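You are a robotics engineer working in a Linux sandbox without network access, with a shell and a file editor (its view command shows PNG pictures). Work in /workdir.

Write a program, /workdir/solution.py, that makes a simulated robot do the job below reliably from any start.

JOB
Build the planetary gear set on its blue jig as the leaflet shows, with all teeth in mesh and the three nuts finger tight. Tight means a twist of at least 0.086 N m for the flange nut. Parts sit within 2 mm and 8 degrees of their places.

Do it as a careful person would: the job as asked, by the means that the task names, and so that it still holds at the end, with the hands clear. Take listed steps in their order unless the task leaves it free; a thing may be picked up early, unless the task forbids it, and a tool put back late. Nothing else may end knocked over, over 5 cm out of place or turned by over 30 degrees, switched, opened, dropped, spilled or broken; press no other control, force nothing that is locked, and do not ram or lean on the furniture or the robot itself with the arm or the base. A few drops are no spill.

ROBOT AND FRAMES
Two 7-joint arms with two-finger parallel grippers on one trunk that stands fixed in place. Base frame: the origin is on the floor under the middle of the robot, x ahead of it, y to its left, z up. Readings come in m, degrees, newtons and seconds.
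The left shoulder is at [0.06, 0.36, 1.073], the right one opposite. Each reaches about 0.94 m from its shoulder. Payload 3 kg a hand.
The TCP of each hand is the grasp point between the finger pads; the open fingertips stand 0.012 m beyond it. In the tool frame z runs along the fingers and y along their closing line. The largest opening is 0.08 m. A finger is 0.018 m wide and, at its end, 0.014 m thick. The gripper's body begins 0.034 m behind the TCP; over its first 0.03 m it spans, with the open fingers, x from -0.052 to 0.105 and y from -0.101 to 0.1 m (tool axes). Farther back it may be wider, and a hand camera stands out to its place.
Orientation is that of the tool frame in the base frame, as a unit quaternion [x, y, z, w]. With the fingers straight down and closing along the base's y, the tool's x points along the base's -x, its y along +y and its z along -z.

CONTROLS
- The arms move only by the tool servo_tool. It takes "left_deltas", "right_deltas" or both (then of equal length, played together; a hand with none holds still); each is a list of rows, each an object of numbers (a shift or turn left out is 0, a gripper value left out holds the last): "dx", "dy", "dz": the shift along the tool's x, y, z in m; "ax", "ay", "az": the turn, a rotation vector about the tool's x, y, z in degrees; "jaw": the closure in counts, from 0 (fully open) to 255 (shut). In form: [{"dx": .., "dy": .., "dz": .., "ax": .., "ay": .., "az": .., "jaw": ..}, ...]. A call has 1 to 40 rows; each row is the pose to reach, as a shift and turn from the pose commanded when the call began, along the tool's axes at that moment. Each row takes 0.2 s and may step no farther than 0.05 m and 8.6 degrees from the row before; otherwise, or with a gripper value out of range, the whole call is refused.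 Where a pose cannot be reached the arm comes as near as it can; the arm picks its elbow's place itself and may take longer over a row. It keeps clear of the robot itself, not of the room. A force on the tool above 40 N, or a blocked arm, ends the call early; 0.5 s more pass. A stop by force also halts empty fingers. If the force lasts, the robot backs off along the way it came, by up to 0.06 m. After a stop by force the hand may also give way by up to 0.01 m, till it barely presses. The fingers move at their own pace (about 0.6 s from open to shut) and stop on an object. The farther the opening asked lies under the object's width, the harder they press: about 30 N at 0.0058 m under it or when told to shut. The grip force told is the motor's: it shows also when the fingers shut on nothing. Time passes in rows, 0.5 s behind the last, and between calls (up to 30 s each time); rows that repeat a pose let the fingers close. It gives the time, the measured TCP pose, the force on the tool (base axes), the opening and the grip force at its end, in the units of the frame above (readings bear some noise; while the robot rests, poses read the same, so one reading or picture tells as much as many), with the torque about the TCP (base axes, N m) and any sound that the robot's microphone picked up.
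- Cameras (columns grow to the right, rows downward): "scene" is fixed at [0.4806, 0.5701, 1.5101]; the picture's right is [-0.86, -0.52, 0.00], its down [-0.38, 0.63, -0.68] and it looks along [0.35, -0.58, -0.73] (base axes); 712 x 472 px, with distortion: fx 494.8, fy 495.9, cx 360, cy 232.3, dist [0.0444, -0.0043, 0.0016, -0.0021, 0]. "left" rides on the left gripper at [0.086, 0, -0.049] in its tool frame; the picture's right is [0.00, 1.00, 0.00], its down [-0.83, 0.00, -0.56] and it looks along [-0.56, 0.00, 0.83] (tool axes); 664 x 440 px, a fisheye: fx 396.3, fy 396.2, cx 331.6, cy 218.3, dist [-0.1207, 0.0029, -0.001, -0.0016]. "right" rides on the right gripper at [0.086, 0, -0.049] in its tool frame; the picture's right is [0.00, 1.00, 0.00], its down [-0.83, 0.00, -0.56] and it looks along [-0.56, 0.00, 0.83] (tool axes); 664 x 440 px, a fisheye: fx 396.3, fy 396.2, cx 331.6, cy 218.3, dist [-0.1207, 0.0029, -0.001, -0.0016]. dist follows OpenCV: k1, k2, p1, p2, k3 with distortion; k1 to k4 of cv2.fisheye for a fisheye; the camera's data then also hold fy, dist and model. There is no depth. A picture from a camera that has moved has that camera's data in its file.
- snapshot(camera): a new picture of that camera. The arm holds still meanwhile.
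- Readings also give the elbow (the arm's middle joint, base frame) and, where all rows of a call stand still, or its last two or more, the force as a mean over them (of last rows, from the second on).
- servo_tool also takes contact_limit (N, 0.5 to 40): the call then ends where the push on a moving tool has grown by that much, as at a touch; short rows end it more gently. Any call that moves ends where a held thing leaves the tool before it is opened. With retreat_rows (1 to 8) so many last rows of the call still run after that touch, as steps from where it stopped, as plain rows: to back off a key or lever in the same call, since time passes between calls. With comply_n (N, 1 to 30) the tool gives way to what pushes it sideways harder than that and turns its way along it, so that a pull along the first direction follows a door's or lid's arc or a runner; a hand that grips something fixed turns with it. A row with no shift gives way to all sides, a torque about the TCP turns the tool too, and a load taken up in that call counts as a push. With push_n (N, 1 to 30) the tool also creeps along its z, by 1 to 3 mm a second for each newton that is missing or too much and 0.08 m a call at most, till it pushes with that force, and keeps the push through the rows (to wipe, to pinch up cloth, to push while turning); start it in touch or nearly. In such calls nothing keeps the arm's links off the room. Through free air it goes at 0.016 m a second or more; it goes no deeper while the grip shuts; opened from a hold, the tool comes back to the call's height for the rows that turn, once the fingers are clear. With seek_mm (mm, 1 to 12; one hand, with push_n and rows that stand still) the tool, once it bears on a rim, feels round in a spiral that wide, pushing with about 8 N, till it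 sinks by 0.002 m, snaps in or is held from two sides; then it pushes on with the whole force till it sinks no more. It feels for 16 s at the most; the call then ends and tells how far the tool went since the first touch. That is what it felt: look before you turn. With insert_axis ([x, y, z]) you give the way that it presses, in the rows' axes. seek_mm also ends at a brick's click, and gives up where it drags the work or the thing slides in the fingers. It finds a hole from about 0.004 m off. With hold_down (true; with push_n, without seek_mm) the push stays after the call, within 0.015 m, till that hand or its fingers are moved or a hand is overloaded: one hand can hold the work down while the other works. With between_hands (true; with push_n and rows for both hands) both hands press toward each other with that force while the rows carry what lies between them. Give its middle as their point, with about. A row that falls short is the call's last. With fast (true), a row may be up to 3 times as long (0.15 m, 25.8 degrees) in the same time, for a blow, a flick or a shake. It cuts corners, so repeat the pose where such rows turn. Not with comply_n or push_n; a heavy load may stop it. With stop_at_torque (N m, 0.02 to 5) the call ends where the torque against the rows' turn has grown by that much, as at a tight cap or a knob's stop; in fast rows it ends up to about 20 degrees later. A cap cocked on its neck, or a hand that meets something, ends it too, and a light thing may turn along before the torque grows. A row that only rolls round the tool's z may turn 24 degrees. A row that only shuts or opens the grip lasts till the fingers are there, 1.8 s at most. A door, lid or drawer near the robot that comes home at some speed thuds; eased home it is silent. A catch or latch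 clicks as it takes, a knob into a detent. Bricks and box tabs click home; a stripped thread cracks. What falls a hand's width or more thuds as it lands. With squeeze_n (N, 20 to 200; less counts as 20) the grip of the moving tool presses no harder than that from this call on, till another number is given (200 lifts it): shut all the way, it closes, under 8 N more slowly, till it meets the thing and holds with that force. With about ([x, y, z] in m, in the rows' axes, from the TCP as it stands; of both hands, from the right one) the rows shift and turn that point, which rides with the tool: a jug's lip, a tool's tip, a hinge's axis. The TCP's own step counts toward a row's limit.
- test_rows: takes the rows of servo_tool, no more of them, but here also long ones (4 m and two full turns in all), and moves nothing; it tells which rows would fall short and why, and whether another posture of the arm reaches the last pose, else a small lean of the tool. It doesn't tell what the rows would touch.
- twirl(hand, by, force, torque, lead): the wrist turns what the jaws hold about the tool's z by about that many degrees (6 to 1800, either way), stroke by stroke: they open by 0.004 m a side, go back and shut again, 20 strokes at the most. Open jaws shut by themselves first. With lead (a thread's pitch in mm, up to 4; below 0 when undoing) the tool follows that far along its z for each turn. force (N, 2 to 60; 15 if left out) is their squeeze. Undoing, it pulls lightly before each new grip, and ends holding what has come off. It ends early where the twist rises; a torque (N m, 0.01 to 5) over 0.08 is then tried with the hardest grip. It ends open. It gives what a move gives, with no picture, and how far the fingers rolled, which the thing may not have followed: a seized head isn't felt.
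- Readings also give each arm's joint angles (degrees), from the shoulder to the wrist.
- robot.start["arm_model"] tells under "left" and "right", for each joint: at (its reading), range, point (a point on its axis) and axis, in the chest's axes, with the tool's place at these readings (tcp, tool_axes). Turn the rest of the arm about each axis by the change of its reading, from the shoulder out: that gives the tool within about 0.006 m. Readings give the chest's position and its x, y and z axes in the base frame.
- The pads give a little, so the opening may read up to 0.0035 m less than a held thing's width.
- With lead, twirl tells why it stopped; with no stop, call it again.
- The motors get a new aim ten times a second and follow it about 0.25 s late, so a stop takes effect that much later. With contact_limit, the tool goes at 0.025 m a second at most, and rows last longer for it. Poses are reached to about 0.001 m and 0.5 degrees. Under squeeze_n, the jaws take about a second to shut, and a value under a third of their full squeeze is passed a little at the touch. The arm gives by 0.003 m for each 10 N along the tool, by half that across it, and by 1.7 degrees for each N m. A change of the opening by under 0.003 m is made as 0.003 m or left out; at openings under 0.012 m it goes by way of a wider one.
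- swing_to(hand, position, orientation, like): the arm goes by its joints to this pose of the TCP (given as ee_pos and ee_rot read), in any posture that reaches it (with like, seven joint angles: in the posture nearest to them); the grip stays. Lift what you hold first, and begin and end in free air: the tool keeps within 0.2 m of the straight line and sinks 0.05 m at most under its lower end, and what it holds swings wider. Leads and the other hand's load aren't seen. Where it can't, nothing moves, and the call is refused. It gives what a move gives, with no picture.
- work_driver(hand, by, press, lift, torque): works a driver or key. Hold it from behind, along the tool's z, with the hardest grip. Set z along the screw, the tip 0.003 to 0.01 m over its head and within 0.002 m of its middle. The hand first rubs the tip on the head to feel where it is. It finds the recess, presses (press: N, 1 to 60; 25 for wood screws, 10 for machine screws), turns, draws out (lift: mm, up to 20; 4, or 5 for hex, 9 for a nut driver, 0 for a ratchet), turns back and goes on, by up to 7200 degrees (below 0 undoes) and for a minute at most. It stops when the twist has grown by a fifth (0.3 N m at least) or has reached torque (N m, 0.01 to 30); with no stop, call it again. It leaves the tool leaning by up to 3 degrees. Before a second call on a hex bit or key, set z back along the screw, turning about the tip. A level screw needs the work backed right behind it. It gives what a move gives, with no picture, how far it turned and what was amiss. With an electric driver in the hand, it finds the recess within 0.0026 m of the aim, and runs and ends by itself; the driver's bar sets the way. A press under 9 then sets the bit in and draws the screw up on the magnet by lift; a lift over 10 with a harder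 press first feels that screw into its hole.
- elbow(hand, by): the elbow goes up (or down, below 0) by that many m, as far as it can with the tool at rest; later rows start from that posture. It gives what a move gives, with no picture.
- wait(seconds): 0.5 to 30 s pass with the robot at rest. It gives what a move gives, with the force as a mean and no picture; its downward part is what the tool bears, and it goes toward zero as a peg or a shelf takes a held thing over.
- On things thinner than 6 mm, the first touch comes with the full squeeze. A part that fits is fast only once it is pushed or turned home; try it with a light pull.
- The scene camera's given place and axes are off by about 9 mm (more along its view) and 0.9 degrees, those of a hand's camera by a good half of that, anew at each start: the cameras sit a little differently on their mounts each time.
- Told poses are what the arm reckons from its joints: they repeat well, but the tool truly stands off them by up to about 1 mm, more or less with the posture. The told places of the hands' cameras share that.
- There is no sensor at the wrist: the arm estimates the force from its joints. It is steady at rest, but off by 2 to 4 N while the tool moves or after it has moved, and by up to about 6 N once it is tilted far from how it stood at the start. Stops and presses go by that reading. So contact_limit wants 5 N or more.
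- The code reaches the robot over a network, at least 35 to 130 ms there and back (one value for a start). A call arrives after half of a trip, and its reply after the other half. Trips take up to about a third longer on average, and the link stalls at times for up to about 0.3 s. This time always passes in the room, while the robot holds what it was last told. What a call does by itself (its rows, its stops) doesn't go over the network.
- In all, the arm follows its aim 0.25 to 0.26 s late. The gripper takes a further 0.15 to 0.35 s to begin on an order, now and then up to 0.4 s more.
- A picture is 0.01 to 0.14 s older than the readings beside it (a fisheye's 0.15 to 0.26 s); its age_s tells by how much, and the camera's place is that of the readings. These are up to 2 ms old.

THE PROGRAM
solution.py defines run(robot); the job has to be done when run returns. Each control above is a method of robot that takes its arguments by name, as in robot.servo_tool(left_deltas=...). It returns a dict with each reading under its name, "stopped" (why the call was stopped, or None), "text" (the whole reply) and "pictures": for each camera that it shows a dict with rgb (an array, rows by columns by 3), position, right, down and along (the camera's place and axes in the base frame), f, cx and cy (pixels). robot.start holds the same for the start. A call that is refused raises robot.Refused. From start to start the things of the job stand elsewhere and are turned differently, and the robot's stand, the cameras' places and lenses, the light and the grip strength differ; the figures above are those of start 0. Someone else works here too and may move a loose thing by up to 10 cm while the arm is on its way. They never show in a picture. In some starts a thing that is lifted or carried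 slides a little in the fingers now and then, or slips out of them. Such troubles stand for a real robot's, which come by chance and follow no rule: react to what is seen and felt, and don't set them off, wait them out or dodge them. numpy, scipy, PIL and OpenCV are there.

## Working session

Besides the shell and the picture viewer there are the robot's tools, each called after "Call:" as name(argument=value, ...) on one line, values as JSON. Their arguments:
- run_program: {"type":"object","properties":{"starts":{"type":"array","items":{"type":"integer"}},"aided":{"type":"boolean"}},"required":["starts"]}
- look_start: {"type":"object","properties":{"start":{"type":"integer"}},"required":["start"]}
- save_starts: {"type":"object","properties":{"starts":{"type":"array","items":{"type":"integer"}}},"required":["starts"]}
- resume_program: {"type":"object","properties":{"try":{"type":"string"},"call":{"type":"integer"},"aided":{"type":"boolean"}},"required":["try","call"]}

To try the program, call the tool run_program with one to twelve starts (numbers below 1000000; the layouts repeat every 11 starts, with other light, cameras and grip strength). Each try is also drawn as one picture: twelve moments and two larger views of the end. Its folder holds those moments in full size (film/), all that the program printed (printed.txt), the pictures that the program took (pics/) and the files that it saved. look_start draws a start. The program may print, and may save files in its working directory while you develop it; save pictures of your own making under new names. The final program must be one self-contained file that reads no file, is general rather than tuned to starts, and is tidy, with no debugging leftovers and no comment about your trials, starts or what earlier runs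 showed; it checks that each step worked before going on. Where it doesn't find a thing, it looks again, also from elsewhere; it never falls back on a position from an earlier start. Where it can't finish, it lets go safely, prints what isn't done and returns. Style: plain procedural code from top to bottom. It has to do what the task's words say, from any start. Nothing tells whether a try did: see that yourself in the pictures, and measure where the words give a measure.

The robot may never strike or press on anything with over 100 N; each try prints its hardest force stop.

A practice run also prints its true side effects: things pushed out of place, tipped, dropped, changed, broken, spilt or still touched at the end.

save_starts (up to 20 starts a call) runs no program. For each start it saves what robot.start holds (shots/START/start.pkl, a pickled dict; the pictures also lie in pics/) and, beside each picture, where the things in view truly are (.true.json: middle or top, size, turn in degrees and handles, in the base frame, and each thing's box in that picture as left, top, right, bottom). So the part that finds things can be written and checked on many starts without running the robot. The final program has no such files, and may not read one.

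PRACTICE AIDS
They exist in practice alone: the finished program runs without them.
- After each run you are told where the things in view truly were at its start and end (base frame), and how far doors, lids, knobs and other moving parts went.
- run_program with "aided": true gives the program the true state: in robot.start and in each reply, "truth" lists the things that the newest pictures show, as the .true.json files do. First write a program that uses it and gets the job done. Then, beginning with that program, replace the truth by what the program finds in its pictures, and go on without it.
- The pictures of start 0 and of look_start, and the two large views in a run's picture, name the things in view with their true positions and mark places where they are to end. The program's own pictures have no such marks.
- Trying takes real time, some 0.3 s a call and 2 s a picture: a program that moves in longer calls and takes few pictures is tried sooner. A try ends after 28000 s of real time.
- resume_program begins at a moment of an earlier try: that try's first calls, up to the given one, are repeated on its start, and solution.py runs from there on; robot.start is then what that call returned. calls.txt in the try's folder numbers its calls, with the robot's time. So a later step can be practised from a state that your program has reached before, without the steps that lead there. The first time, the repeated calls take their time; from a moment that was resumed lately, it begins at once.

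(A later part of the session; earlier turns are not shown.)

View /workdir/runs/046_start103/film.png

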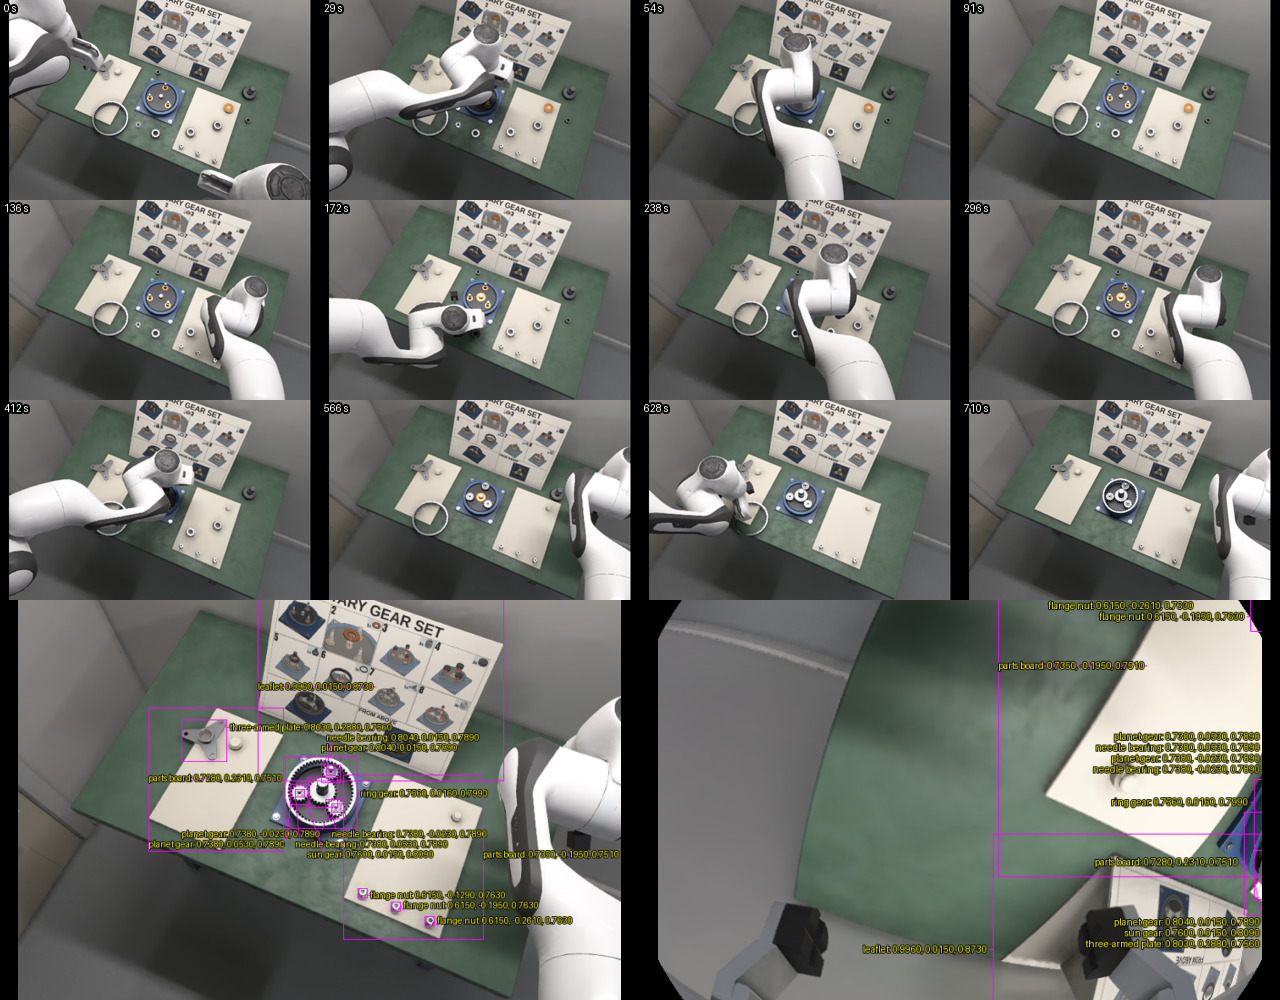

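```bash
cd /workdir; cat src/60_find.py src/65_survey.py
```

```text
# ---------------------------------------------------------------- finding the parts

def corner_map(view):
    """High where edges of several directions lie close together, as they do along a row of teeth."""
    field = edge_field(view)
    return cv2.GaussianBlur(norm(field), (0, 0), 5) - norm(cv2.GaussianBlur(field, (0, 0), 5))


def map_table(views):
    """Lay the views over a grid on the table: its colour, its edges and its corners."""
    grid = level_grid(world.jig @ frame([0, 0, TABLE]), 0.32, 0.56, MAP_CELL)
    tops, total, layer = grid + UP * 18 * MM, 1e-9, 0
    for view in views:
        corners, eye = corner_map(view), camera(view)[:3, 3]
        low, high = project(view, grid), project(view, tops)
        area = cv2.erode(open_area(view), np.ones((15, 15)))
        weight = sample(area, low) * sample(area, high) * ~behind_jig(grid, eye) * unit(eye - grid)[..., 2] ** 10
        cues = np.dstack([corners, view.strength, warmth(view.colour) > 0.18]).astype(np.float32)
        layer = layer + weight[..., None] * np.dstack([sample(view.colour, low), sample(cues, high)])
        total = total + weight[..., None]
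    red, green, blue, corners, outlines, bronze = np.moveaxis(layer / total, -1, 0)
    greenish = (green > red) & (2 * green - red - blue > 0.075 * (red + green + blue))
    patches, _ = ndimage.label(ndimage.binary_opening(greenish, iterations=2))
    bare = (patches > 0) & (np.bincount(patches.ravel())[patches] > 4000)
    hull = cv2.convexHull(np.argwhere(bare)[:, ::-1].astype(np.int32))
    inside = cv2.fillConvexPoly(np.zeros(bare.shape, np.uint8), hull, 1) > 0
    return SimpleNamespace(grid=grid, local=transform(inverse(world.jig), grid), bare=bare, inside=inside,
                           corners=corners, outlines=outlines, bronze=bronze)


def find_furnishing(table):
    """Mark the boards on the map, and the leaflet that leans away behind the jig."""
    ahead, across = table.local[..., 0], table.local[..., 1]
    covered = ndimage.grey_opening(table.inside & ~table.bare, size=(45, 45))
    foot = ahead[covered & (ahead > 0.11) & (abs(across) < 0.05)].min(initial=0.32)
    row = covered & (abs(ahead - foot - 0.015) < MAP_CELL)
    patches, _ = ndimage.label(row)
    width = across[row & (patches == patches[abs(across) < MAP_CELL].max())]
    table.leaflet = (foot, width.min(initial=0), width.max(initial=0))
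    table.inside &= (ahead < foot) | (across < table.leaflet[1]) | (across > table.leaflet[2])
    table.boards = covered & table.inside


def best_views(views, kind, point, count=3):
    """The views that show a place best: whole, from near by and from above."""
    rim = point + circle(RADIUS[kind], count=12)

    def merit(view):
        eye = camera(view)[:3, 3]
        seen = sample(open_area(view), project(view, rim)[None])[0] * ~behind_jig(rim, eye)
        return seen.mean() ** 2 * unit(eye - point)[2] ** 2 / norm(eye - point)

    merits = np.array([merit(view) for view in views])
    return [views[index] for index in np.argsort(-merits)[:count] if merits[index] >= 0.3 * merits.max()]


def middle_of(kind, pose):
    return transform(pose, UP * HEIGHT[kind] / 2)


def phases(kind):
    return np.arange(0, PERIOD[kind], np.degrees(2.7 * MM / RADIUS[kind]))


def standing_poses(kind, spot):
    """A part upright on the table, on a board or on a peg."""
    return [frame(spot + UP * height * MM, spin(angle)) for height in (0, 9, 18) for angle in phases(kind)]


def lying_pose(kind, spot, angle):
    """A part on its side, with its axis along a heading."""
    return frame(spot + UP * RADIUS[kind], spin(angle) @ turn([0, 90, 0])) @ frame(-UP * HEIGHT[kind] / 2)


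def lying_poses(kind, spot):
    return [lying_pose(kind, spot + UP * height * MM, angle)
            for height in (0, 9) for angle in range(0, 180 if kind == "bearing" else 360, 15)]


def propped_poses(kind, pose, floors, lifts):
    """A part with one side up on a board or on another part, so that its middle is lifted by some mm."""
    pivot, poses = min(HEIGHT[kind], 18 * MM), []
    for floor in floors:
        for lift in [lift * MM for lift in lifts if lift * MM < 0.55 * RADIUS[kind]]:
            top, angle = np.r_[pose[:2, 3], floor + lift + pivot], np.degrees(np.arcsin(lift / RADIUS[kind]))
            poses += [frame(top, turn(axis) @ pose[:3, :3]) @ frame(-UP * pivot) for axis in circle(angle, count=8)]
    return poses


def steadied(kind, pose):
    """The pose made upright where it leans by no more than the pictures can tell."""
    if np.radians(lean(pose)) * RADIUS[kind] > 1.2 * MM:
        return pose
    return frame(middle_of(kind, pose) - UP * HEIGHT[kind] / 2, spin(heading(pose[:3, 0])))


def likeness(kind, pose, views):
    """About 1 where the pictures show this part at this pose."""
    usual = {"washer": 1.1, "bearing": 0.72, "planet": 0.65, "sun": 0.55,
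             "ring": 0.65, "plate": 0.9, "hub": 0.9, "nut": 0.55}
    return agreement(kind, pose, views)[0] / usual[kind]


def bore_doubt(kind, pose, views):
    """Above 0 where a standing bearing or nut lacks a dark bore of its own width."""
    if kind not in ("bearing", "nut") or lean(pose) > 45:
        return 0
    radii = (5.1, 7.3) if kind == "bearing" else (2.9, 5.1, 7.5)
    rims = transform(pose, [circle(radius * MM, HEIGHT[kind]) for radius in radii])
    light = np.hstack([sample(view.colour, project(view, rims)).sum(-1) for view in views])
    inner, outer = light[0], light[1:].max(0)
    return 2.3 * max(0, 0.2 - np.mean((outer - inner) / (outer + inner + 1)))


def line_doubt(kind, pose, views):
    """Above 0 where a lying part matches as well to both sides, as it does along a straight edge."""
    if lean(pose) < 45:
        return 0
    ways = spin(heading(pose[:3, 2])).T[:2] * (2 * RADIUS[kind] + 5 * MM)
    beside = max(min(likeness(kind, shifted(pose, side * way), views) for side in (-1, 1)) for way in ways)
    return max(0, beside - 0.15)


def is_bare_peg(kind, pose):
    """Whether a match is merely one of the pegs that the nuts and the washer stood on."""
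    return any(norm((top - pose[:3, 3])[:2]) < 6 * MM and (kind != owner or pose[2, 3] < top[2] - 4 * MM)
               for owner, top in world.pegs)


def match(kind, spot, views, fallen=False):
    """The best match for a part near a spot, with its likeness as the score; a fallen part may lie anyhow."""
    views = best_views(views, kind, spot + UP * 15 * MM)
    found = search(kind, standing_poses(kind, spot), views, offset_grid(12 * MM, 1.2 * MM), keep=3)
    if RADIUS[kind] > 15 * MM:
        floors, lifts = ([0, 8, 16], [5.6, 9.3, 15, 20]) if fallen else ([0], [5.6])
        floors = spot[2] + np.array(floors) * MM
        propped = [other for _, pose in found for other in propped_poses(kind, pose, floors, lifts)]
        found += search(kind, propped, views, offset_grid(6 * MM, 1.2 * MM), keep=2 + 2 * fallen)
    if kind == "bearing" or fallen and kind in ("planet", "sun", "nut"):
        found += search(kind, lying_poses(kind, spot), views, offset_grid(12 * MM, 1.2 * MM), keep=1 + fallen)
    return best_fit(kind, found, views)


def match_roughly(kind, pose, views):
    """The best match for a part whose place and lean are roughly known."""
    views = best_views(views, kind, middle_of(kind, pose))
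    top = frame(UP * HEIGHT[kind])
    poses = [pose @ top @ frame(rotation=turn(axis) @ spin(angle)) @ inverse(top)
             for axis in np.vstack([np.zeros(3), circle(4, count=6)]) for angle in phases(kind)]
    return best_fit(kind, search(kind, poses, views, offset_grid(3.6 * MM, 1.2 * MM), keep=3), views)


def best_fit(kind, found, views):
    """The best of these search results, once each is pulled onto the pictures' edges."""
    poses = [fit(kind, pose, views, [3, 3, 3, 3, 3, 10], spans=(5, 3, 2, 2))[1] for _, pose in found]
    scores = [likeness(kind, pose, views) - bore_doubt(kind, pose, views) - line_doubt(kind, pose, views)
              - is_bare_peg(kind, pose) for pose in poses]
    return SimpleNamespace(kind=kind, pose=steadied(kind, poses[np.argmax(scores)]), score=max(scores))


def best_first(matches):
    return sorted(matches, key=lambda part: -part.score)


def footprint(part, table):
    """The cells of the map that a part covers."""
    outline = cKDTree(transform(part.pose, edges(part.kind)[:, :3])[:, :2])
    near = outline.query(table.grid[..., :2], distance_upper_bound=0.01)[0] < 6 * MM
    return near if part.kind == "ring" else ndimage.binary_fill_holes(near)


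def free_cells(parts, table):
    """The cells of the map that are within reach and that neither the jig nor these parts cover."""
    bolts = norm(abs(table.local[..., :2]) - 0.069) < 9 * MM
    stretch = np.min([norm((table.grid - SHOULDER[hand])[..., :2]) for hand in HANDS], axis=0)
    covered = np.any([bolts] + [footprint(part, table) for part in parts], axis=0)
    return table.inside & (norm(table.local[..., :2]) > 0.076) & (stretch < 0.97) & ~covered


def candidates(kind, count, views, table, free, fallen=False):
    """Matches for a part on the free cells, tried at the most promising spots till `count` are good."""
    small = table.outlines + 3 * table.corners
    cue, inner, outer = {"ring": (table.corners, 58, 68), "sun": (small if fallen else table.corners, 18, 29),
                         "planet": (small if fallen else table.corners, 10, 19), "washer": (table.bronze, 9, 19),
                         "plate": (table.outlines, 10, 19), "bearing": (small, 0, 10), "nut": (small, 0, 9)}[kind]
    promise = ring_mean(cue * free, inner * MM, outer * MM, MAP_CELL)
    promise -= 0.4 * ring_mean(cue * free, RADIUS[kind] + 5 * MM, RADIUS[kind] + 13 * MM, MAP_CELL)
    matches = []
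    for _ in range(10 if fallen else 25):
        spot = table.grid.reshape(-1, 3)[promise.argmax()]
        promise[norm(table.grid - spot) < 16 * MM] = -1
        part = match(kind, spot, views, fallen)
        middle = middle_of(kind, part.pose)
        twins = [other for other in matches if norm((middle_of(kind, other.pose) - middle)[:2]) < 12 * MM]
        on_free_cell = kind == "ring" or free.flat[norm((table.grid - middle)[..., :2]).argmin()]
        if on_free_cell and free[footprint(part, table)].mean() > 0.4:
            matches = [other for other in matches if all(other is not twin for twin in twins)]
            matches.append(best_first(twins + [part])[0])
        if sum(other.score > 0.85 for other in matches) >= count:
            break
    return best_first(matches)


def find_parts(kinds, views, table):
    """The loose parts of these kinds; the plainest go first and claim their room."""
    parts = []
    for kind in ("ring", "sun", "planet", "washer", "plate", "bearing", "nut"):
        count = kinds.count(kind)
        if count:
            found = candidates(kind, count, views, table, free_cells(parts, table))
            parts += [part for part in found[:count] if part.score > 0.55]
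    return parts


def find_ring(views, table):
    """Matches for the ring however it leans, where a circle of its size runs through the most corners."""
    cell = 2 * MAP_CELL
    points = np.stack([table.grid[::2, ::2] + UP * height for height in np.arange(10 * MM, 0.11, cell)], 2)
    rows, cue, total = points.reshape(len(points), -1, 3), 0, 1e-9
    for view in views:
        pixels = project(view, rows)
        weight = sample(open_area(view), pixels) * unit(camera(view)[:3, 3] - rows)[..., 2] ** 6
        cue, total = cue + weight * sample(np.minimum(corner_map(view), 0.3), pixels), total + weight
    cue = (cue / total).reshape(points.shape[:3]) * table.inside[::2, ::2, None]
    windows = np.lib.stride_tricks.sliding_window_view(np.pad(cue.astype(np.float32), 16), cue.shape)
    found = []
    for axis in np.vstack([circle(tilt, count=1 + tilt * 3 // 2) for tilt in range(0, 46, 4)]):
        steps = np.round(circle(61 * MM, count=40) @ turn(axis).T / cell).astype(int) + 16
        votes = sum(windows[tuple(step)] for step in steps)
        top = frame(points.reshape(-1, 3)[votes.argmax()], world.jig[:3, :3] @ turn(axis))
        found.append(SimpleNamespace(score=votes.max(), pose=top @ frame(-UP * HEIGHT["ring"])))
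    return best_first(match_roughly("ring", rough.pose, views) for rough in best_first(found)[:8])


def find_on_jig(kind, views):
    """Matches for a part that lies askew on the jig or leans against it."""
    spots = offset_grid(0.12, 24 * MM)
    spots = transform(world.jig, spots[norm(spots) < 0.07 + 0.8 * RADIUS[kind]])
    heights = {"plate": (-20, 0, 20), "nut": (0, 15)}.get(kind, [0])
    matches = best_first(match("hub" if kind == "plate" else kind, spot + UP * height * MM, views, fallen=True)
                         for spot in spots for height in heights)
    if kind == "plate":
        matches = [match_roughly(kind, hub.pose, views) for hub in matches[:8]]
    taken = [part.pose[:3, 3] for part in world.built if part.kind == kind]
    if RADIUS[kind] < 15 * MM:
        taken += list(transform(world.jig, np.vstack([circle(PIN_CIRCLE, count=3), np.zeros(3)])))
    return best_first(part for part in matches
                      if all(norm((place - middle_of(kind, part.pose))[:2]) > 10 * MM for place in taken))

# ---------------------------------------------------------------- looking round

def look_from(hand, pose, gap=FULL_GAP):
    travel(hand, pose, gap)
    return look(hand)


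def circle_jig(hand):
    """Pictures of the jig from several sides."""
    middle = world.jig[:3, 3]
    across = spin(outward(hand, middle))[:, 1]
    stations = ((0, 0.16, 0), (-70, 0.11, 0), (0, 0.13, -0.09), (0, 0.11, 0), (0, 0.13, 0.09),
                (70, 0.11, 0), (-150 * SIDE[hand], 0.11, 0))
    return [look_from(hand, viewpoint(hand, middle + aside * across, height, roll))
            for roll, height, aside in stations]


def press_post(hand):
    """Press lightly on the jig's middle post with the shut fingers."""
    over_post = transform(world.jig, UP * (POST_TOP + FINGERTIP + 18 * MM))
    travel(hand, frame(over_post, pointing_down(outward(hand, over_post))), gap=0)
    if not lower(hand, raised(tool(hand), -36 * MM), limit=6, step=2 * MM):
        raise Setback("the jig's post is not where the pictures show it")
    servo(hand, [tool(hand)] * 3, push_n=7, hold_down=True)


def sight_jig():
    """Find the jig roughly, from where the three cameras are."""
    views = [look(name) for name in CAMERAS]
    world.jig = frame(spot_jig(views, (0.65, 0), 0.6, np.arange(0.6, 0.95, 0.01), 5 * MM))


def find_jig():
    """Find the jig, touch its post for the height, and set both hand cameras right on it."""
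    if world.jig is not None:
        for hand in HANDS:
            park(hand)
    sight_jig()
    hand = nearer_hand(world.jig[:3, 3])
    views = circle_jig(hand)
    middle = spot_jig(views, world.jig[:3, 3], 0.16, world.jig[2, 3] + np.arange(-0.03, 0.03, 2 * MM), 2 * MM)
    world.jig = frame(middle, spin(wrap(pin_heading(views, middle), 120)))
    calibrate(views, 5 * MM)
    press_post(hand)
    world.jig[2, 3] = tool(hand)[2, 3] - FINGERTIP - POST_TOP
    calibrate(views + circle_jig(other_hand(hand)), 0.1 * MM)
    world.calibrated = True


def survey():
    """Look over the whole table for the parts that are not built in yet, each time from other sides."""
    views = []
    roll = (0, 25, -25)[world.surveys % 3]
    world.surveys += 1
    for hand in sorted(HANDS, key=lambda hand: norm(tool(hand)[:3, 3] - world.jig[:3, 3])):
        for row, across in enumerate((0.07, 0.22, 0.37)):
            for ahead in (-0.15, 0, 0.14)[::(-1) ** row]:
                target = transform(world.jig, [ahead, across * SIDE[hand], TABLE])
                views.append(look_from(hand, viewpoint(hand, target, 0.16, roll, slant=28)))
    world.table = map_table(views)
    find_furnishing(world.table)
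    wanted = ORDER[len(world.built):]
    world.loose = find_parts(wanted, views, world.table)
    world.pegs += [(part.kind, part.pose[:3, 3]) for part in world.loose if part.kind in ("washer", "nut")
                   and part.pose[2, 3] > world.jig[2, 3] + TABLE + 15 * MM]
    if len(sure_parts(wanted[0])) < wanted.count(wanted[0]):
        hunt(wanted[0], views)
    world.stale = False


def sure_parts(kind):
    return [part for part in world.loose if part.kind == kind and part.score >= SURE]


def look_closely(point):
    hand = nearer_hand(point)
    return [look_from(hand, viewpoint(hand, point, travel_height() - point[2], roll, slant=25))
            for roll in (-70, 0, 70)]


def hunt(kind, views):
    """Look closely for a missing part: where the survey hints at it, on its seat and on the jig."""
    world.loose = [part for part in world.loose if part.kind != kind] + sure_parts(kind)
    free = free_cells([part for part in world.loose if part.score >= SURE], world.table)
    if kind == "ring":
        hints = find_ring(views, world.table)[:1]
    else:
        hints = candidates(kind, 1, views, world.table, free, fallen=True)[:3]
    found = []
    for hint in hints:
        if hint.score > 0.3 and all(part.score < 0.85 for part in found):
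            middle = middle_of(kind, hint.pose)
            views = look_closely(middle)
            found += [match_roughly(kind, hint.pose, views),
                      match(kind, np.r_[middle[:2], world.jig[2, 3] + TABLE], views, fallen=True)]
    if all(part.score < 0.85 or norm((part.pose - world.jig)[:2, 3]) < 0.01 for part in found):
        seat = seat_for(kind)
        views = look_closely(world.jig[:3, 3])
        scores, poses = zip(*[fit_on_seat(kind, seat, view) for view in views])
        if np.mean(scores) > 0.65:
            return note_built(kind, frame(seat[:3, 3], poses[np.argmax(scores)][:3, :3]))
        found += find_ring(views, world.table) if kind == "ring" else find_on_jig(kind, views)
    for part in best_first(found)[:1]:
        if part.score > 0.55:
            part.score = SURE
            world.loose.append(part)
```

```bash
cd /workdir; cat src/80_steps.py
```

```text
# ---------------------------------------------------------------- picking and setting down

def refresh(part, views, half_size):
    """Find a part again in close pictures; it must still be about where it was."""
    kind, known = part.kind, part.pose
    tilt = 2 if lean(known) > 0.1 else 0.01
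    pose = search(kind, [known], views, offset_grid(half_size, 0.6 * MM))[0][1]
    pose = fit(kind, pose, views, [3, 3, 0.7, tilt, tilt, 10 if PERIOD[kind] > 1 or lean(known) > 50 else 0.01],
               prior=known, axes=inverse(known) @ stance(part))[1]
    if likeness(kind, pose, views[-1:]) < 0.45:
        raise Setback(f"the {kind} is no longer where it was")
    part.pose = pose


def pick(plan):
    """Look at a part closely, grip it and lift it clear."""
    part, hand, kind = plan.part, plan.hand, plan.part.kind

    def approach(height):
        return stance(part) @ raised(plan.approach, height)

    world.failed.append(approach(0))
    lookout = shifted(approach(0), -0.09 * approach(0)[:3, 2])
    views = [look_from(hand, at_height(lookout, travel_height()), plan.gap)]
    refresh(part, views, 9 * MM)
    move(hand, approach(75 * MM))
    lower(hand, approach(30 * MM), step=5 * MM)
    pause(hand)
    refresh(part, views + [look(hand)], 2 * MM)

    target = approach(0)
    settle(hand, approach(24 * MM))
    lower(hand, approach(-3 * MM * lies_flat(part) - 1.2 * MM * (kind == "ring")))
    if stands_over(hand, target):
        raise Setback(f"something is in the way at the {kind}")
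    set_gap(hand, 0)
    if not -3.5 * MM < finger_gap(hand) - WIDTH[kind] < 4.5 * MM:
        set_gap(hand, plan.gap)
        raise Setback(f"the fingers did not close on the {kind}")
    world.failed.pop()
    grip = nudged(plan.grip, difference(target, tool(hand)) * [1, 0, 1, 0, 1, 0])
    world.held = SimpleNamespace(part=part, hand=hand, grip=grip, gap=finger_gap(hand), origin=tool(hand))
    move(hand, raised(tool(hand), 21 * MM), step=7 * MM)


def clear_height(pose, points):
    """The lowest height of the tool at which the hand and its load pass safely over what is below."""
    held = world.held
    load = transform(pose @ inverse(held.grip), shell(held.part.kind))
    middle = load.mean(0)
    below = points[norm((points - middle)[:, :2]) < norm((load - middle)[:, :2]).max() + 20 * MM]
    top = below[:, 2].max(initial=world.jig[2, 3] + TABLE + PEG_TOP)
    lowest = pose[2, 3] + top + 13 * MM + 0.35 * RADIUS[held.part.kind] - load[:, 2].min()
    for height in np.arange(lowest, travel_height(), 5 * MM):
        lifted = at_height(pose, height)
        if clearance(lifted, held.gap, points) > 12 * MM and spare_reach(held.hand, lifted) > 2 * MM:
            return height
    return travel_height()


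def carry(pose):
    """Take the held part to a pose gently and no higher than need be, so that it can't fall far."""
    hand, points, step = world.held.hand, obstacles(world.held.part), 0.02
    park(other_hand(hand))
    for end in detour(hand, pose) + [pose]:
        path = [tool(hand)] + straight_path(hand, end, step)
        needed = ndimage.maximum_filter1d([clear_height(station, points) for station in path], 3)
        needed[0], needed[-1] = max(needed[0], path[0][2, 3]), max(needed[-1], end[2, 3])
        stations = np.arange(len(path))
        heights = (needed - 1.5 * step * abs(stations - stations[:, None])).max(1)
        if heights[0] > path[0][2, 3] + 2 * MM:
            move(hand, at_height(path[0], heights[0]), step=7 * MM)
        follow(hand, list(map(at_height, path, heights))[1:])
    move(hand, pose, step=step, rest=2)


def measure_sag():
    """See how the held ring has sagged and twisted in the fingers, and go by that."""
    held = world.held
    view = look(held.hand)
    view.blockers = []
    expected = view.tool @ inverse(held.grip)
    side = np.sign(inverse(held.grip)[1, 3])
    poses = [nudged(view.tool, (0, 0, 0, side * sag, pitch, yaw)) @ inverse(held.grip)
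             for sag in (1, 3, 6, 9, 12) for pitch in (-2, 0, 2) for yaw in range(-4, 5)]
    offsets = offset_grid(6 * MM, 0.6 * MM)[:, [0, 2, 1]] @ view.tool[:3, :3].T
    fits = [fit("ring", pose, [view], [1, 0.5, 1, 5, 2, 3], expected, held.grip)
            for _, pose in search("ring", poses, [view], offsets, keep=3)]
    pose = max(fits, key=lambda entry: entry[0])[1]
    if likeness("ring", pose, [view]) > 0.5:
        held.grip = inverse(pose) @ view.tool


def measure_twist():
    """See how the held plate has turned in the fingers, and go by that."""
    held = world.held
    view = look(held.hand)
    view.blockers = []
    expected = view.tool @ inverse(held.grip)
    poses = [expected @ frame(rotation=spin(angle)) for angle in range(-20, 21)]
    pose = search("plate", poses, [view], offset_grid(4 * MM, 0.5 * MM))[0][1]
    pose = fit("plate", pose, [view], [1, 0.5, 0.3, 1, 3, 5], expected, held.grip)[1]
    if likeness("plate", pose, [view]) > 0.5:
        held.grip = inverse(pose) @ view.tool


def let_go():
    """Open the fingers a little and draw them up off the part."""
    held, world.held = world.held, None
    set_gap(held.hand, WIDTH[held.part.kind] + 6 * MM)
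    move(held.hand, raised(tool(held.hand), 45 * MM), step=7 * MM, rest=2)


def free_spots(part):
    """Roomy places on the bare table or a board, within easy reach of both arms."""
    table = world.table
    taken = abs(table.local[..., :2]).max(-1) < 0.09
    for other in world.loose:
        if other is not part:
            taken |= norm((table.grid - other.pose[:3, 3])[..., :2]) < RADIUS[other.kind] + 10 * MM
    room = ndimage.distance_transform_edt(~taken) * MAP_CELL - RADIUS[part.kind]
    stretch = np.max([norm((table.grid - SHOULDER[hand])[..., :2]) for hand in HANDS], axis=0)
    spots = []
    for surface, height in ((table.bare, 0), (table.boards & (table.outlines < 0.6), BOARD_THICKNESS)):
        level = ndimage.distance_transform_edt(np.pad(surface & table.inside, 1))[1:-1, 1:-1] * MAP_CELL
        merit = np.minimum(room, 0.06) - 0.4 * np.maximum(stretch - 0.66, 0)
        merit[(level < RADIUS[part.kind] + 15 * MM) | (room < 5 * MM)] = -np.inf
        for _ in range(3):
            if np.isfinite(merit.max()):
                spot = table.grid.reshape(-1, 3)[merit.argmax()]
                spots.append((merit.max(), spot + UP * height))
                merit[norm(table.grid - spot) < 0.08] = -np.inf
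    return [spot for _, spot in sorted(spots, key=lambda entry: -entry[0])]


def set_down():
    """Put the held part on a free place, upright or so that it tips upright, or else back where it was."""
    part, hand, grip = world.held.part, world.held.hand, world.held.grip
    kind, points, spots = part.kind, obstacles(part), free_spots(part)
    tipped = [frame(UP * RADIUS[kind] * np.sin(np.radians(angle)), turn(unit(swing(grip[:3, 2], -UP)) * angle))
              for angle in ((0, 12, 22) if lean(part.pose) >= 50 else [0])]
    choices = [[frame(spot, spin(angle)) @ tip for angle in range(0, 360, 15)] for tip in tipped for spot in spots]
    if lean(part.pose) >= 50:
        as_found = inverse(stance(part)) @ world.held.origin @ inverse(grip)
        choices += [[frame(spot, spin(outward(hand, spot) + angle)) @ as_found for angle in (160, 180, 200)]
                    for spot in spots]
    for goals in choices:
        cost, index = easiest(hand, goals @ grip, WIDTH[kind] + 6 * MM, above(points, goals[0], kind), COST_LIMIT)
        if cost < COST_LIMIT:
            target = goals[index] @ grip
            break
    else:
        target = world.held.origin
    carry(raised(target, 30 * MM))
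    lower(hand, raised(target, -1.5 * MM), limit=6)
    part.pose = target @ inverse(grip)
    world.stale |= 8 < lean(part.pose) < 50
    let_go()


# ---------------------------------------------------------------- building

# Heights of a part's underside on the jig, in mm: clear of all that it goes over, where it meets
# its close fit, and where it comes to rest (a nut: on the start of its thread).
LEVELS = {"washer": (30, 13, -2), "bearing": (45, 19, 0), "planet": (45, 18, 0), "sun": (45, 18, 0),
          "ring": (66, 18, 0), "plate": (66, 37, 19), "nut": (48, 37, 33)}

# The likeness from which a part counts as seated.
SEATED = {"washer": 0.45, "bearing": 0.5, "planet": 0.55, "sun": 0.8, "ring": 0.65, "plate": 0.6, "nut": 0.55}

PITCH = 1.25 * MM
NUT_TRAVEL = 8.5 * MM
NUT_OPENING = 19.5 * MM
STROKE = 240


def seat_for(kind):
    """Where the next part of a kind belongs; gears are turned so that their teeth will mesh."""
    place = [PIN_CIRCLE * (ORDER.count(kind) == 3), 0, LEVELS[kind][2] * MM]
    for angle in [mesh_angle()] if kind == "ring" else (0, 120, 240):
        seat = world.jig @ frame(rotation=spin(angle)) @ frame(place)
        if all(norm((part.pose - seat)[:2, 3]) > 10 * MM for part in world.built if part.kind == kind):
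            return seat


def fit_on_seat(kind, seat, view):
    """The likeness and pose of a part on its seat; all but the plate may be turned anyhow there."""
    angles = [0] if kind == "plate" else np.arange(0, PERIOD[kind], np.degrees(MM / RADIUS[kind]))
    poses = [seat @ frame(rotation=spin(angle)) for angle in angles]
    pose = search(kind, poses, [view], offset_grid(1.2 * MM, 0.6 * MM))[0][1]
    pose = fit(kind, pose, [view], [1, 1, 1, 0.01, 0.01, 5])[1]
    return likeness(kind, pose, [view]), pose


def mesh_angle():
    """Look how the planets stand, and give the turn at which the ring's teeth meet their gaps."""
    hand = nearer_hand(world.jig[:3, 3])
    view = look_from(hand, viewpoint(hand, world.jig[:3, 3], 0.11))
    poses = [fit_on_seat("planet", part.pose, view)[1] for part in world.built if part.kind == "planet"]
    shares = heading((inverse(world.jig) @ poses)[:, :3, 0]) / PERIOD["planet"]
    return PERIOD["ring"] * (0.5 + np.angle(np.exp(2j * np.pi * shares).sum()) / (2 * np.pi))


def sink(hand, height):
    """Go straight down till the tool is at a height or touches; tell how much is missing."""
    lower(hand, at_height(tool(hand), height - MM), step=2 * MM)
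    return tool(hand)[2, 3] - height


def line_up(goal):
    """Bring the held part to just over its close fit, and give the tool's height once it is seated."""
    held = world.held
    hand, kind = held.hand, held.part.kind
    clear, close, rest = np.array(LEVELS[kind]) * MM
    carry(raised(goal, clear - rest + 10 * MM) @ held.grip)
    if kind == "ring":
        measure_sag()
    elif kind == "plate":
        measure_twist()
    target = goal @ held.grip
    settle(hand, raised(target, clear - rest), tolerance=0.6 * MM)
    if not lower(hand, raised(target, close - rest + 3 * MM)):
        settle(hand, raised(target, close - rest + 3 * MM))
    return target[2, 3]


def insert(goal, release_height):
    """Lower the held part onto its seat; where it bears on a rim, feel round for the way in.

    Feeling round can turn the plate in the fingers, so that is lined up anew each time.
    """
    hand, kind = world.held.hand, world.held.part.kind
    _, close, rest = np.array(LEVELS[kind]) * MM
    slack = min(4 * MM, (close - rest) / 2)
    for index, width in enumerate((2, 2, 2) if kind == "plate" else (3, 4, 6)):
        if index == 0 or kind == "plate":
            seated = line_up(goal)
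        if sink(hand, seated + release_height) < slack or kind in ("washer", "ring"):
            return
        servo(hand, [tool(hand)] * 2, push_n=8, seek_mm=width, insert_axis=(-tool(hand)[2, :3]).tolist())
        if tool(hand)[2, 3] - seated - release_height < slack:
            return
    if tool(hand)[2, 3] - seated > (close - rest) * 0.75:
        raise Setback(f"the {kind} does not go in")


def confirm(kind, seat, hand):
    """The pose of a part on its seat, from a picture or, if that leaves doubt, from others."""
    for roll in (None, 0, 70):
        view = look(hand) if roll is None else look_from(hand, viewpoint(hand, seat[:3, 3], 0.1, roll))
        score, pose = fit_on_seat(kind, seat, view)
        if score > (0.65 if kind == "washer" and roll is not None else SEATED[kind]):
            return frame(seat[:3, 3], pose[:3, :3])
    raise Setback(f"the {kind} is not on its seat")


def free_washer(seat, hand):
    """A washer that has wedged askew at the top of the post drops home when it is pressed level."""
    if fit_on_seat("washer", seat, look(hand))[0] < SEATED["washer"]:
        hand = nearer_hand(seat[:3, 3])
        press_post(hand)
        rise(hand)


def note_built(kind, pose):
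    world.built.append(SimpleNamespace(kind=kind, pose=pose, sunk=0.0, loose=kind == "nut"))


def build_in(kind):
    """Bring a part of this kind to its seat or, if no grip allows that, to a better place."""
    parts = sure_parts(kind)
    if not parts:
        raise Setback(f"no {kind} is in sight")
    seat = seat_for(kind)
    angles = np.arange(0, 359, 15 if kind == "nut" else GRIP_STEP[kind])
    goals = [seat @ frame(rotation=spin(angle)) for angle in angles]
    plan = plan_carry(parts, goals) or min(map(plan_fetch, parts), key=lambda plan: plan.cost)
    if plan.cost > 3 * COST_LIMIT:
        raise Setback(f"the fingers can't get at the {kind}")
    pick(plan)
    if kind != "bearing" and lean(plan.part.pose) >= 50:
        return set_down()
    cost, goal, height = plan_release(kind, plan.hand, plan.grip, goals, above(obstacles(plan.part), seat, kind))
    if cost > COST_LIMIT:
        return set_down()
    insert(goal, height)
    let_go()
    if kind == "washer":
        free_washer(seat, plan.hand)
    note_built(kind, confirm(kind, seat, plan.hand))
    world.loose = [part for part in world.loose if part is not plan.part]


def over_nut(hand, point):
    """The tool pose that begins a stroke with the pads at a point, leaning no more than the reach demands."""
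    pads = [frame(point, pointing_down(outward(hand, point), -tilt)) for tilt in np.arange(0, 20, 0.5)]
    poses = np.array([nudged(pose, [0, 0, -9.5, 0, 0, 45 * SIDE[hand] - STROKE / 2]) for pose in pads])
    return poses[np.argmax(spare_reach(hand, poses) > 0)]


def pries_jaws(hand):
    """Roll on by 120 degrees at most with the jaws shut: a tight nut stays put, and its corners pry them apart.

    That takes the grip force times half the nut's width, well over the twist asked for.
    """
    gaps = [finger_gap(hand)]
    for _ in range(12):
        roll_tool(hand, 10)
        gaps.append(finger_gap(hand))
        if gaps[-1] - min(gaps) > 1.1 * MM:
            return True
    return False


def grip_nut(hand, nut, start):
    """Come down round a nut and shut the jaws on it; where they meet only the stud, feel farther down."""
    for _ in range(4):
        low = raised(start, -min(nut.sunk, NUT_TRAVEL))
        settle(hand, raised(low, 8 * MM), tolerance=0.5 * MM, tries=3)
        if lower(hand, low) and stands_over(hand, low):
            raise Setback("something is in the way at the nut")
        set_gap(hand, 0)
        if finger_gap(hand) > 10 * MM:
            return
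        set_gap(hand, NUT_OPENING)
        nut.sunk += NUT_TRAVEL / 3
    world.built = [part for part in world.built if part is not nut]
    raise Setback("a nut is missing from its stud")


def tighten(nut):
    """Run a nut down its stud stroke by stroke, until it is finger tight."""
    hand = nearer_hand(nut.pose[:3, 3])
    start = over_nut(hand, nut.pose[:3, 3] + UP * 6 * MM)
    travel(hand, raised(start, 30 * MM), NUT_OPENING)
    for _ in range(14):
        grip_nut(hand, nut, start)
        if nut.sunk < 0.85 * NUT_TRAVEL:
            roll_tool(hand, STROKE)
        elif pries_jaws(hand):
            break
        else:
            roll_tool(hand, STROKE - 120)
        nut.sunk += PITCH * STROKE / 360
        set_gap(hand, NUT_OPENING)
        move(hand, raised(tool(hand), 7 * MM))
        roll_tool(hand, -STROKE)
    else:
        raise Setback("a nut does not come tight")
    set_gap(hand, NUT_OPENING)
    move(hand, raised(tool(hand), 45 * MM), step=10 * MM, rest=2)
    nut.pose = confirm("nut", raised(nut.pose, -NUT_TRAVEL), hand)
    nut.loose = False
```

```bash
cd /workdir; cat dev/data.py; cat dev/hook.py; cat dev/watch.py; ls runs/046_start103/pics | tail -50; sed -n 425,456p runs/046_start103/calls.txt; free -m; nproc
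```

```text
import sys,glob,json,pickle,os,time
exec(''.join(open(f).read() for f in sorted(glob.glob('/workdir/src/*.py'))))
world.held=None; world.pegs=[]
np.set_printoptions(suppress=True, precision=1, linewidth=200)
def load_run(d,idx=None):
    meta=pickle.load(open(d+'/views.pkl','rb'))
    fs=sorted([f for f in glob.glob(d+'/pics/*.png') if not os.path.basename(f).startswith('000_')],key=lambda f:int(os.path.basename(f).split('_')[0]))
    world.mount={n:np.eye(4) for n in HANDS+('scene',)}; out=[]
    for i,(m,f) in enumerate(zip(meta,fs)):
        if idx is not None and i not in idx: continue
        p={k:(np.array(v) if isinstance(v,list) else v) for k,v in json.load(open(f[:-3]+'json')).items()}
        p['rgb']=cv2.imread(f)[...,::-1].copy(); n=m['name']
        if n in HANDS: world.readings={n+'_ee_pos':m['tool'][:3,3],n+'_ee_rot':Rotation.from_matrix(m['tool'][:3,:3]).as_quat(),n+'_finger_gap':m['gap']}
        world.built=[SimpleNamespace(kind=k,pose=q) for k,q in m.get('built',[])]; v=make_view(n,p); v.truth=m['truth']; v.meta=m; v.index=i; out.append(v)
    return out
KIND={'bronze thrust washer':'washer','needle bearing':'bearing','planet gear':'planet','sun gear':'sun','ring gear':'ring','three-armed plate':'plate','flange nut':'nut'}
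def truths(views):
    out=[]
    for v in views:
        for t in v.truth or []:
            if t['name'] in KIND and not any(o['name']==t['name'] and norm(np.subtract(o['centre'],t['centre']))<.005 for o in out): out.append(t)
    return out
def save(name,ims,cols):
    ims=[np.clip(i,0,255).astype(np.uint8) for i in ims]; ims=[np.dstack([i]*3) if i.ndim==2 else i for i in ims]
    while len(ims)%cols: ims.append(ims[0]*0)
    cv2.imwrite(name,np.vstack([np.hstack(ims[i:i+cols]) for i in range(0,len(ims),cols)])[...,::-1])
def plane(v,o,a,b,half,n=400,grid=5,gam=.7):
    g=np.linspace(-half,half,n)/1000; P=np.array(o)+g[None,:,None]*np.array(a)-g[:,None,None]*np.array(b)
    im=cv2.remap(v.lens['rgb'],project(v,P).astype(np.float32),None,cv2.INTER_CUBIC); im=(255*(im/255.)**gam).astype(np.uint8)
    for u in np.arange(-(half//grid)*grid,half+.1,grid):
        for w in np.arange(-(half//grid)*grid,half+.1,grid):
            cv2.circle(im,(int(round((u+half)/2/half*(n-1))),int(round((w+half)/2/half*(n-1)))),1,(255,0,0) if u==0 or w==0 else (0,255,255),-1)
    return im
def top(v,o,half,**k): return plane(v,o,[1,0,0],[0,1,0],half,**k)
def side(v,o,half,**k): return plane(v,o,unit(np.cross(np.array(o)-camera(v)[:3,3],UP)),UP,half,**k)
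def overlay(kind,pose,v,n=300,gam=.7):
    allpx=project(v,transform(pose,edges(kind)[:,:3])); c=(allpx.max(0)+allpx.min(0))/2; h=np.ptp(allpx,axis=0).max()*.62+6; k=n/2/h
    im=cv2.warpAffine(v.lens['rgb'],np.array([[k,0,n/2-k*c[0]],[0,k,n/2-k*c[1]]]),(n,n),flags=cv2.INTER_CUBIC); im=(255*(im/255.)**gam).astype(np.uint8)
    L=visible_edges(kind,pose,v)
    for x,y in np.round((project(v,transform(pose,L[:,:3]))-c)*k+n/2).astype(int):
        if 0<=x<n-1 and 0<=y<n-1: im[y:y+2,x:x+2]=(255,0,0)
    return im
def survey_run(s):
    d=f'runs/007_start{s}'; V=load_run(d); world.jig,world.mount=pickle.load(open(d+'/cal.pkl','rb')); return V
HEIGHT_T={'washer':2,'bearing':18,'planet':18,'sun':58,'ring':18,'plate':17,'nut':11}
def true_pose(t):
    k=KIND[t['name']]; c=np.array(t['centre'],float)
    if t['tilt']>80:
        R=turn([0,90,0]); return k,frame(c-R[:,2]*.009,R)
    R=spin(t['yaw']+(90 if k=='plate' else 0))
    return k,frame(c-UP*HEIGHT_T[k]/2000-(R[:,0]*.011 if k=='plate' else 0),R)

def views_at(d,test):
    meta=pickle.load(open(d+'/views.pkl','rb')); V=load_run(d,[i for i,m in enumerate(meta) if test(m)])
    if V: world.mount,world.jig=V[-1].meta['mount'],V[-1].meta['jig']
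    return V
def dpose(a, b):
    d = inverse(a) @ b
    return np.r_[d[:3, 3] * 1000, turn_vector(d[:3, :3])]
def draw(v,items,box,k=2.0,gam=.7):
    x0,y0,x1,y1=box; im=cv2.resize(v.lens['rgb'][y0:y1,x0:x1],None,fx=k,fy=k,interpolation=cv2.INTER_CUBIC); im=(255*(im/255.)**gam).astype(np.uint8)
    for (kind,pose),c in zip(items,[(255,0,0),(0,255,0),(255,255,0),(0,255,255)]*4):
        for x,y in np.round((project(v,transform(pose,visible_edges(kind,pose,v)[:,:3]))-[x0,y0]+.5)*k-1).astype(int):
            if x>=0 and y>=0: im[y:y+2,x:x+2]=c
    return im


# ---- development hooks
import pickle as _pk, time as _tm, os as _os, traceback as _tb
_dev = SimpleNamespace(f=None, t0=_tm.time(), views=[], calls=0, verbose=False)
np.set_printoptions(suppress=True, precision=1, linewidth=200)
def log(*a):
    if _dev.f is None: _dev.f = open('log.txt', 'w', buffering=1)
    print('%d|%.0f' % (_dev.calls, world.readings.get('clock', 0)), *['%.2f' % x if isinstance(x, (float, np.floating)) else x for x in a], file=_dev.f)
_look = look
def look(name):
    v = _look(name); v.index = len(_dev.views); v.truth = world.readings.get('truth')
    h = getattr(world, 'held', None)
    _dev.views.append(dict(name=name, tool=v.tool, gap=v.gap, truth=v.truth, mount=dict(world.mount), jig=getattr(world, 'jig', None), clock=world.readings.get('clock'), call=_dev.calls,
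        held=h and (h.part.kind, h.grip.copy()), built=[(p.kind, p.pose) for p in getattr(world, 'built', [])]))
    _pk.dump(_dev.views, open('views.pkl', 'wb'))
    return v
_call = call
def call(control, **a):
    _dev.calls += 1
    r = _call(control, **a)
    if control != 'snapshot':
        h = a.get('hand') or ('left' if 'left_deltas' in a else 'right')
        with open('trace.txt', 'a') as f:
            print(_dev.calls, '%.1f' % r.get('clock', 0), control[:5], h[0], len(a.get(h + '_deltas', [])), {k: v for k, v in a.items() if 'deltas' not in k and k not in ('hand', 'insert_axis', 'about')} or '', tool(h)[:3, 3] * 1000, 'F', np.array(world.readings[h + '_ft_force']), 'M %.2f' % world.readings[h + '_moment'][2], 'gap %.1f' % (finger_gap(h) * 1000), (r.get('stopped') or '')[:110], *[(k, v) for k, v in r.items() if 'touch' in k or 'rolled' in k], file=f)
    return r
def checkpoint(name):
    d = {k: v for k, v in vars(world).items() if k != 'robot'}
    _pk.dump((_dev.calls, d), open(f'cp_{name}.pkl', 'wb')); log('CP', name)
def restore(robot, path):
    _dev.calls, d = _pk.load(open(path, 'rb')); vars(world).update(d); world.robot = robot; world.stuck = set(); world.readings.update(robot.start)
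_KIND = {'bronze thrust washer': 'washer', 'needle bearing': 'bearing', 'planet gear': 'planet', 'sun gear': 'sun', 'ring gear': 'ring', 'three-armed plate': 'plate', 'flange nut': 'nut'}
def truth_near(kind, point):
    ts = [t for t in world.readings.get('truth') or [] if _KIND.get(t['name']) == kind]
    if not ts: return ''
    t = min(ts, key=lambda t: norm(np.array(t['centre']) - point))
    return 'true%s y%s t%s' % ((np.array(t['centre']) - point) * 1000, t['yaw'], t['tilt'])
def dpose(a, b):
    d = inverse(a) @ b
    return np.r_[d[:3, 3] * 1000, turn_vector(d[:3, :3])]
def gtilt(g): return round(np.degrees(np.arctan2(g[2, 0], -g[2, 2])))
# ---- logging wrappers round the real program
def _wrap(name, before=None, after=None):
    f = globals()[name]
    def g(*a, **k):
        s = before(*a, **k) if before else None
        r = f(*a, **k)
        if after: after(r, s, *a, **k)
        return r
    globals()[name] = g
def _held_truth():
    h = world.held
    return truth_near(h.part.kind, middle_of(h.part.kind, tool(h.hand) @ inverse(h.grip))) if h else ''
def print(*a, file=None, **k):
    import builtins
    builtins.print(*a, file=file, **k)
    if file is None: log('!!', *a)
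_dev.step = 0
def _cp():
    _dev.step += 1
    d = {k: v for k, v in vars(world).items() if k != 'robot'}
    _pk.dump((_dev.calls, d), open(f'cp_{_dev.calls}.pkl', 'wb'))
_wrap('next_step', _cp)
_wrap('hunt', None, lambda r, s, k, v: log('hunt', k, [(p.pose[:3, 3] * 1000, round(lean(p.pose))) for p in world.loose if p.score == SURE]))
_wrap('find_jig', None, lambda r, s: log('jig', world.jig[:3, 3] * 1000, heading(world.jig[:3, 0])))
_wrap('survey', None, lambda r, s, *a: log('survey', len(world.loose), 'of', 13 - len(world.built), 'min %.2f' % min([p.score for p in world.loose] + [9])))
_wrap('pick', lambda plan: (log('PICK', plan.part.kind, plan.hand, 'tilt', gtilt(plan.grip), 'cost', plan.cost, 'gap %.0f' % (plan.gap * 1000), 'at', plan.part.pose[:3, 3] * 1000, 'lean %.0f' % lean(plan.part.pose)), plan.part.pose)[1],
      lambda r, s, plan: log('  got', (plan.part.pose - s)[:3, 3] * 1000, 'gap', finger_gap(plan.hand) * 1000, 'N', world.readings[plan.hand + '_grasp_force']))
_wrap('measure_sag', lambda: world.held.grip, lambda r, s: log('  inhand', *([r[0], dpose(r[1], s)] if r else []), 'used', dpose(world.held.grip, s), _held_truth()))
_wrap('measure_twist', lambda: world.held.grip, lambda r, s: log('  twist', dpose(inverse(s), inverse(world.held.grip)), _held_truth()))
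_wrap('insert', None, lambda r, s, goal, h: log('  in', (tool(world.held.hand) - raised(goal, h) @ world.held.grip)[:3, 3] * 1000, 'up %.0f' % (h * 1000)))
_wrap('fit_on_seat', None, lambda r, s, kind, seat, view: log('  seat', kind, r[0], dpose(seat, r[1])[[0, 1, 2, 5]], truth_near(kind, middle_of(kind, seat))))
_wrap('set_down', lambda: world.held.part, lambda r, s: log('  SETDOWN', s.pose[:3, 3] * 1000, 'lean %.0f' % lean(s.pose)))
_wrap('tighten', lambda n: log('TIGHTEN'), lambda r, s, n: log('  tight', n.sunk * 1000))
_wrap('press_post', lambda h: world.calibrated and log('PRESS'))
def _after_call(r, s, control, **a):
    if control == 'twirl': log('  twirl', (tool(a['hand'])[:3, 3] - world.jig[:3, 3]) * 1000, 'lean %.1f' % (180 - lean(tool(a['hand']))), r.get('fingers rolled'), r.get('strokes'), r['stopped'], r.get('sound') or '')
    elif control == 'swing_to': log('UNWOUND', a['hand'], np.array(world.readings[a['hand'] + '_joint angles']).round()[:3])
    elif 'seek_mm' in a: log('  seek', (r['stopped'] or '')[30:75])
_wrap('call', None, _after_call)
_run = run
def run(robot):
    try:
        if robot.start.get('clock', 0) > 1:
            _first = [True]; _ns = next_step
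            def _resumed():
                if _first.pop() if _first else False: restore(robot, min(open('/workdir/tmp/resume.txt').read().split(), key=lambda p: abs(_pk.load(open(p, 'rb'))[1]['readings']['clock'] - robot.start['clock']))); [vars(p).setdefault('loose', p.kind == 'nut') for p in world.built]
                _ns()
            globals()['next_step'] = _resumed
        _run(robot); log('END built', len(world.built), 'left', len(steps_left()), 'real %.0f' % (_tm.time() - _dev.t0))
    except Exception: log(_tb.format_exc())
462_left.json
462_left.png
464_left.json
464_left.png
469_left.json
469_left.png
478_left.json
478_left.png
488_left.json
488_left.png
492_left.json
492_left.png
496_left.json
496_left.png
499_left.json
499_left.png
501_left.json
501_left.png
503_left.json
503_left.png
505_left.json
505_left.png
507_left.json
507_left.png
509_left.json
509_left.png
511_left.json
511_left.png
513_left.json
513_left.png
515_left.json
515_left.png
518_right.json
518_right.png
521_right.json
521_right.png
523_right.json
523_right.png
525_right.json
525_right.png
527_right.json
527_right.png
529_right.json
529_right.png
531_right.json
531_right.png
533_right.json
533_right.png
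535_right.json
535_right.png
425 639.3 s servo_tool
426 642.3 s servo_tool
427 647.2 s servo_tool
428 648.7 s servo_tool
429 648.8 s snapshot
430 649.9 s servo_tool
431 650.9 s servo_tool
432 655.2 s servo_tool
433 656.2 s servo_tool
434 657.1 s servo_tool
435 658.3 s servo_tool
436 659.6 s servo_tool
437 662.0 s servo_tool
438 662.0 s snapshot
439 663.3 s servo_tool
440 664.8 s servo_tool
441 665.9 s servo_tool
442 666.0 s snapshot
443 666.9 s servo_tool
444 669.6 s servo_tool
445 670.8 s servo_tool
446 670.8 s snapshot
447 671.8 s servo_tool
448 674.1 s servo_tool
449 674.2 s snapshot
450 675.9 s servo_tool
451 676.0 s snapshot
452 677.5 s servo_tool
453 677.6 s snapshot
454 679.4 s servo_tool
455 679.4 s snapshot
456 681.2 s servo_tool
               total        used        free      shared  buff/cache   available
Mem:            3984         387        3452          13         400        3597
Swap:              0           0           0
2
```

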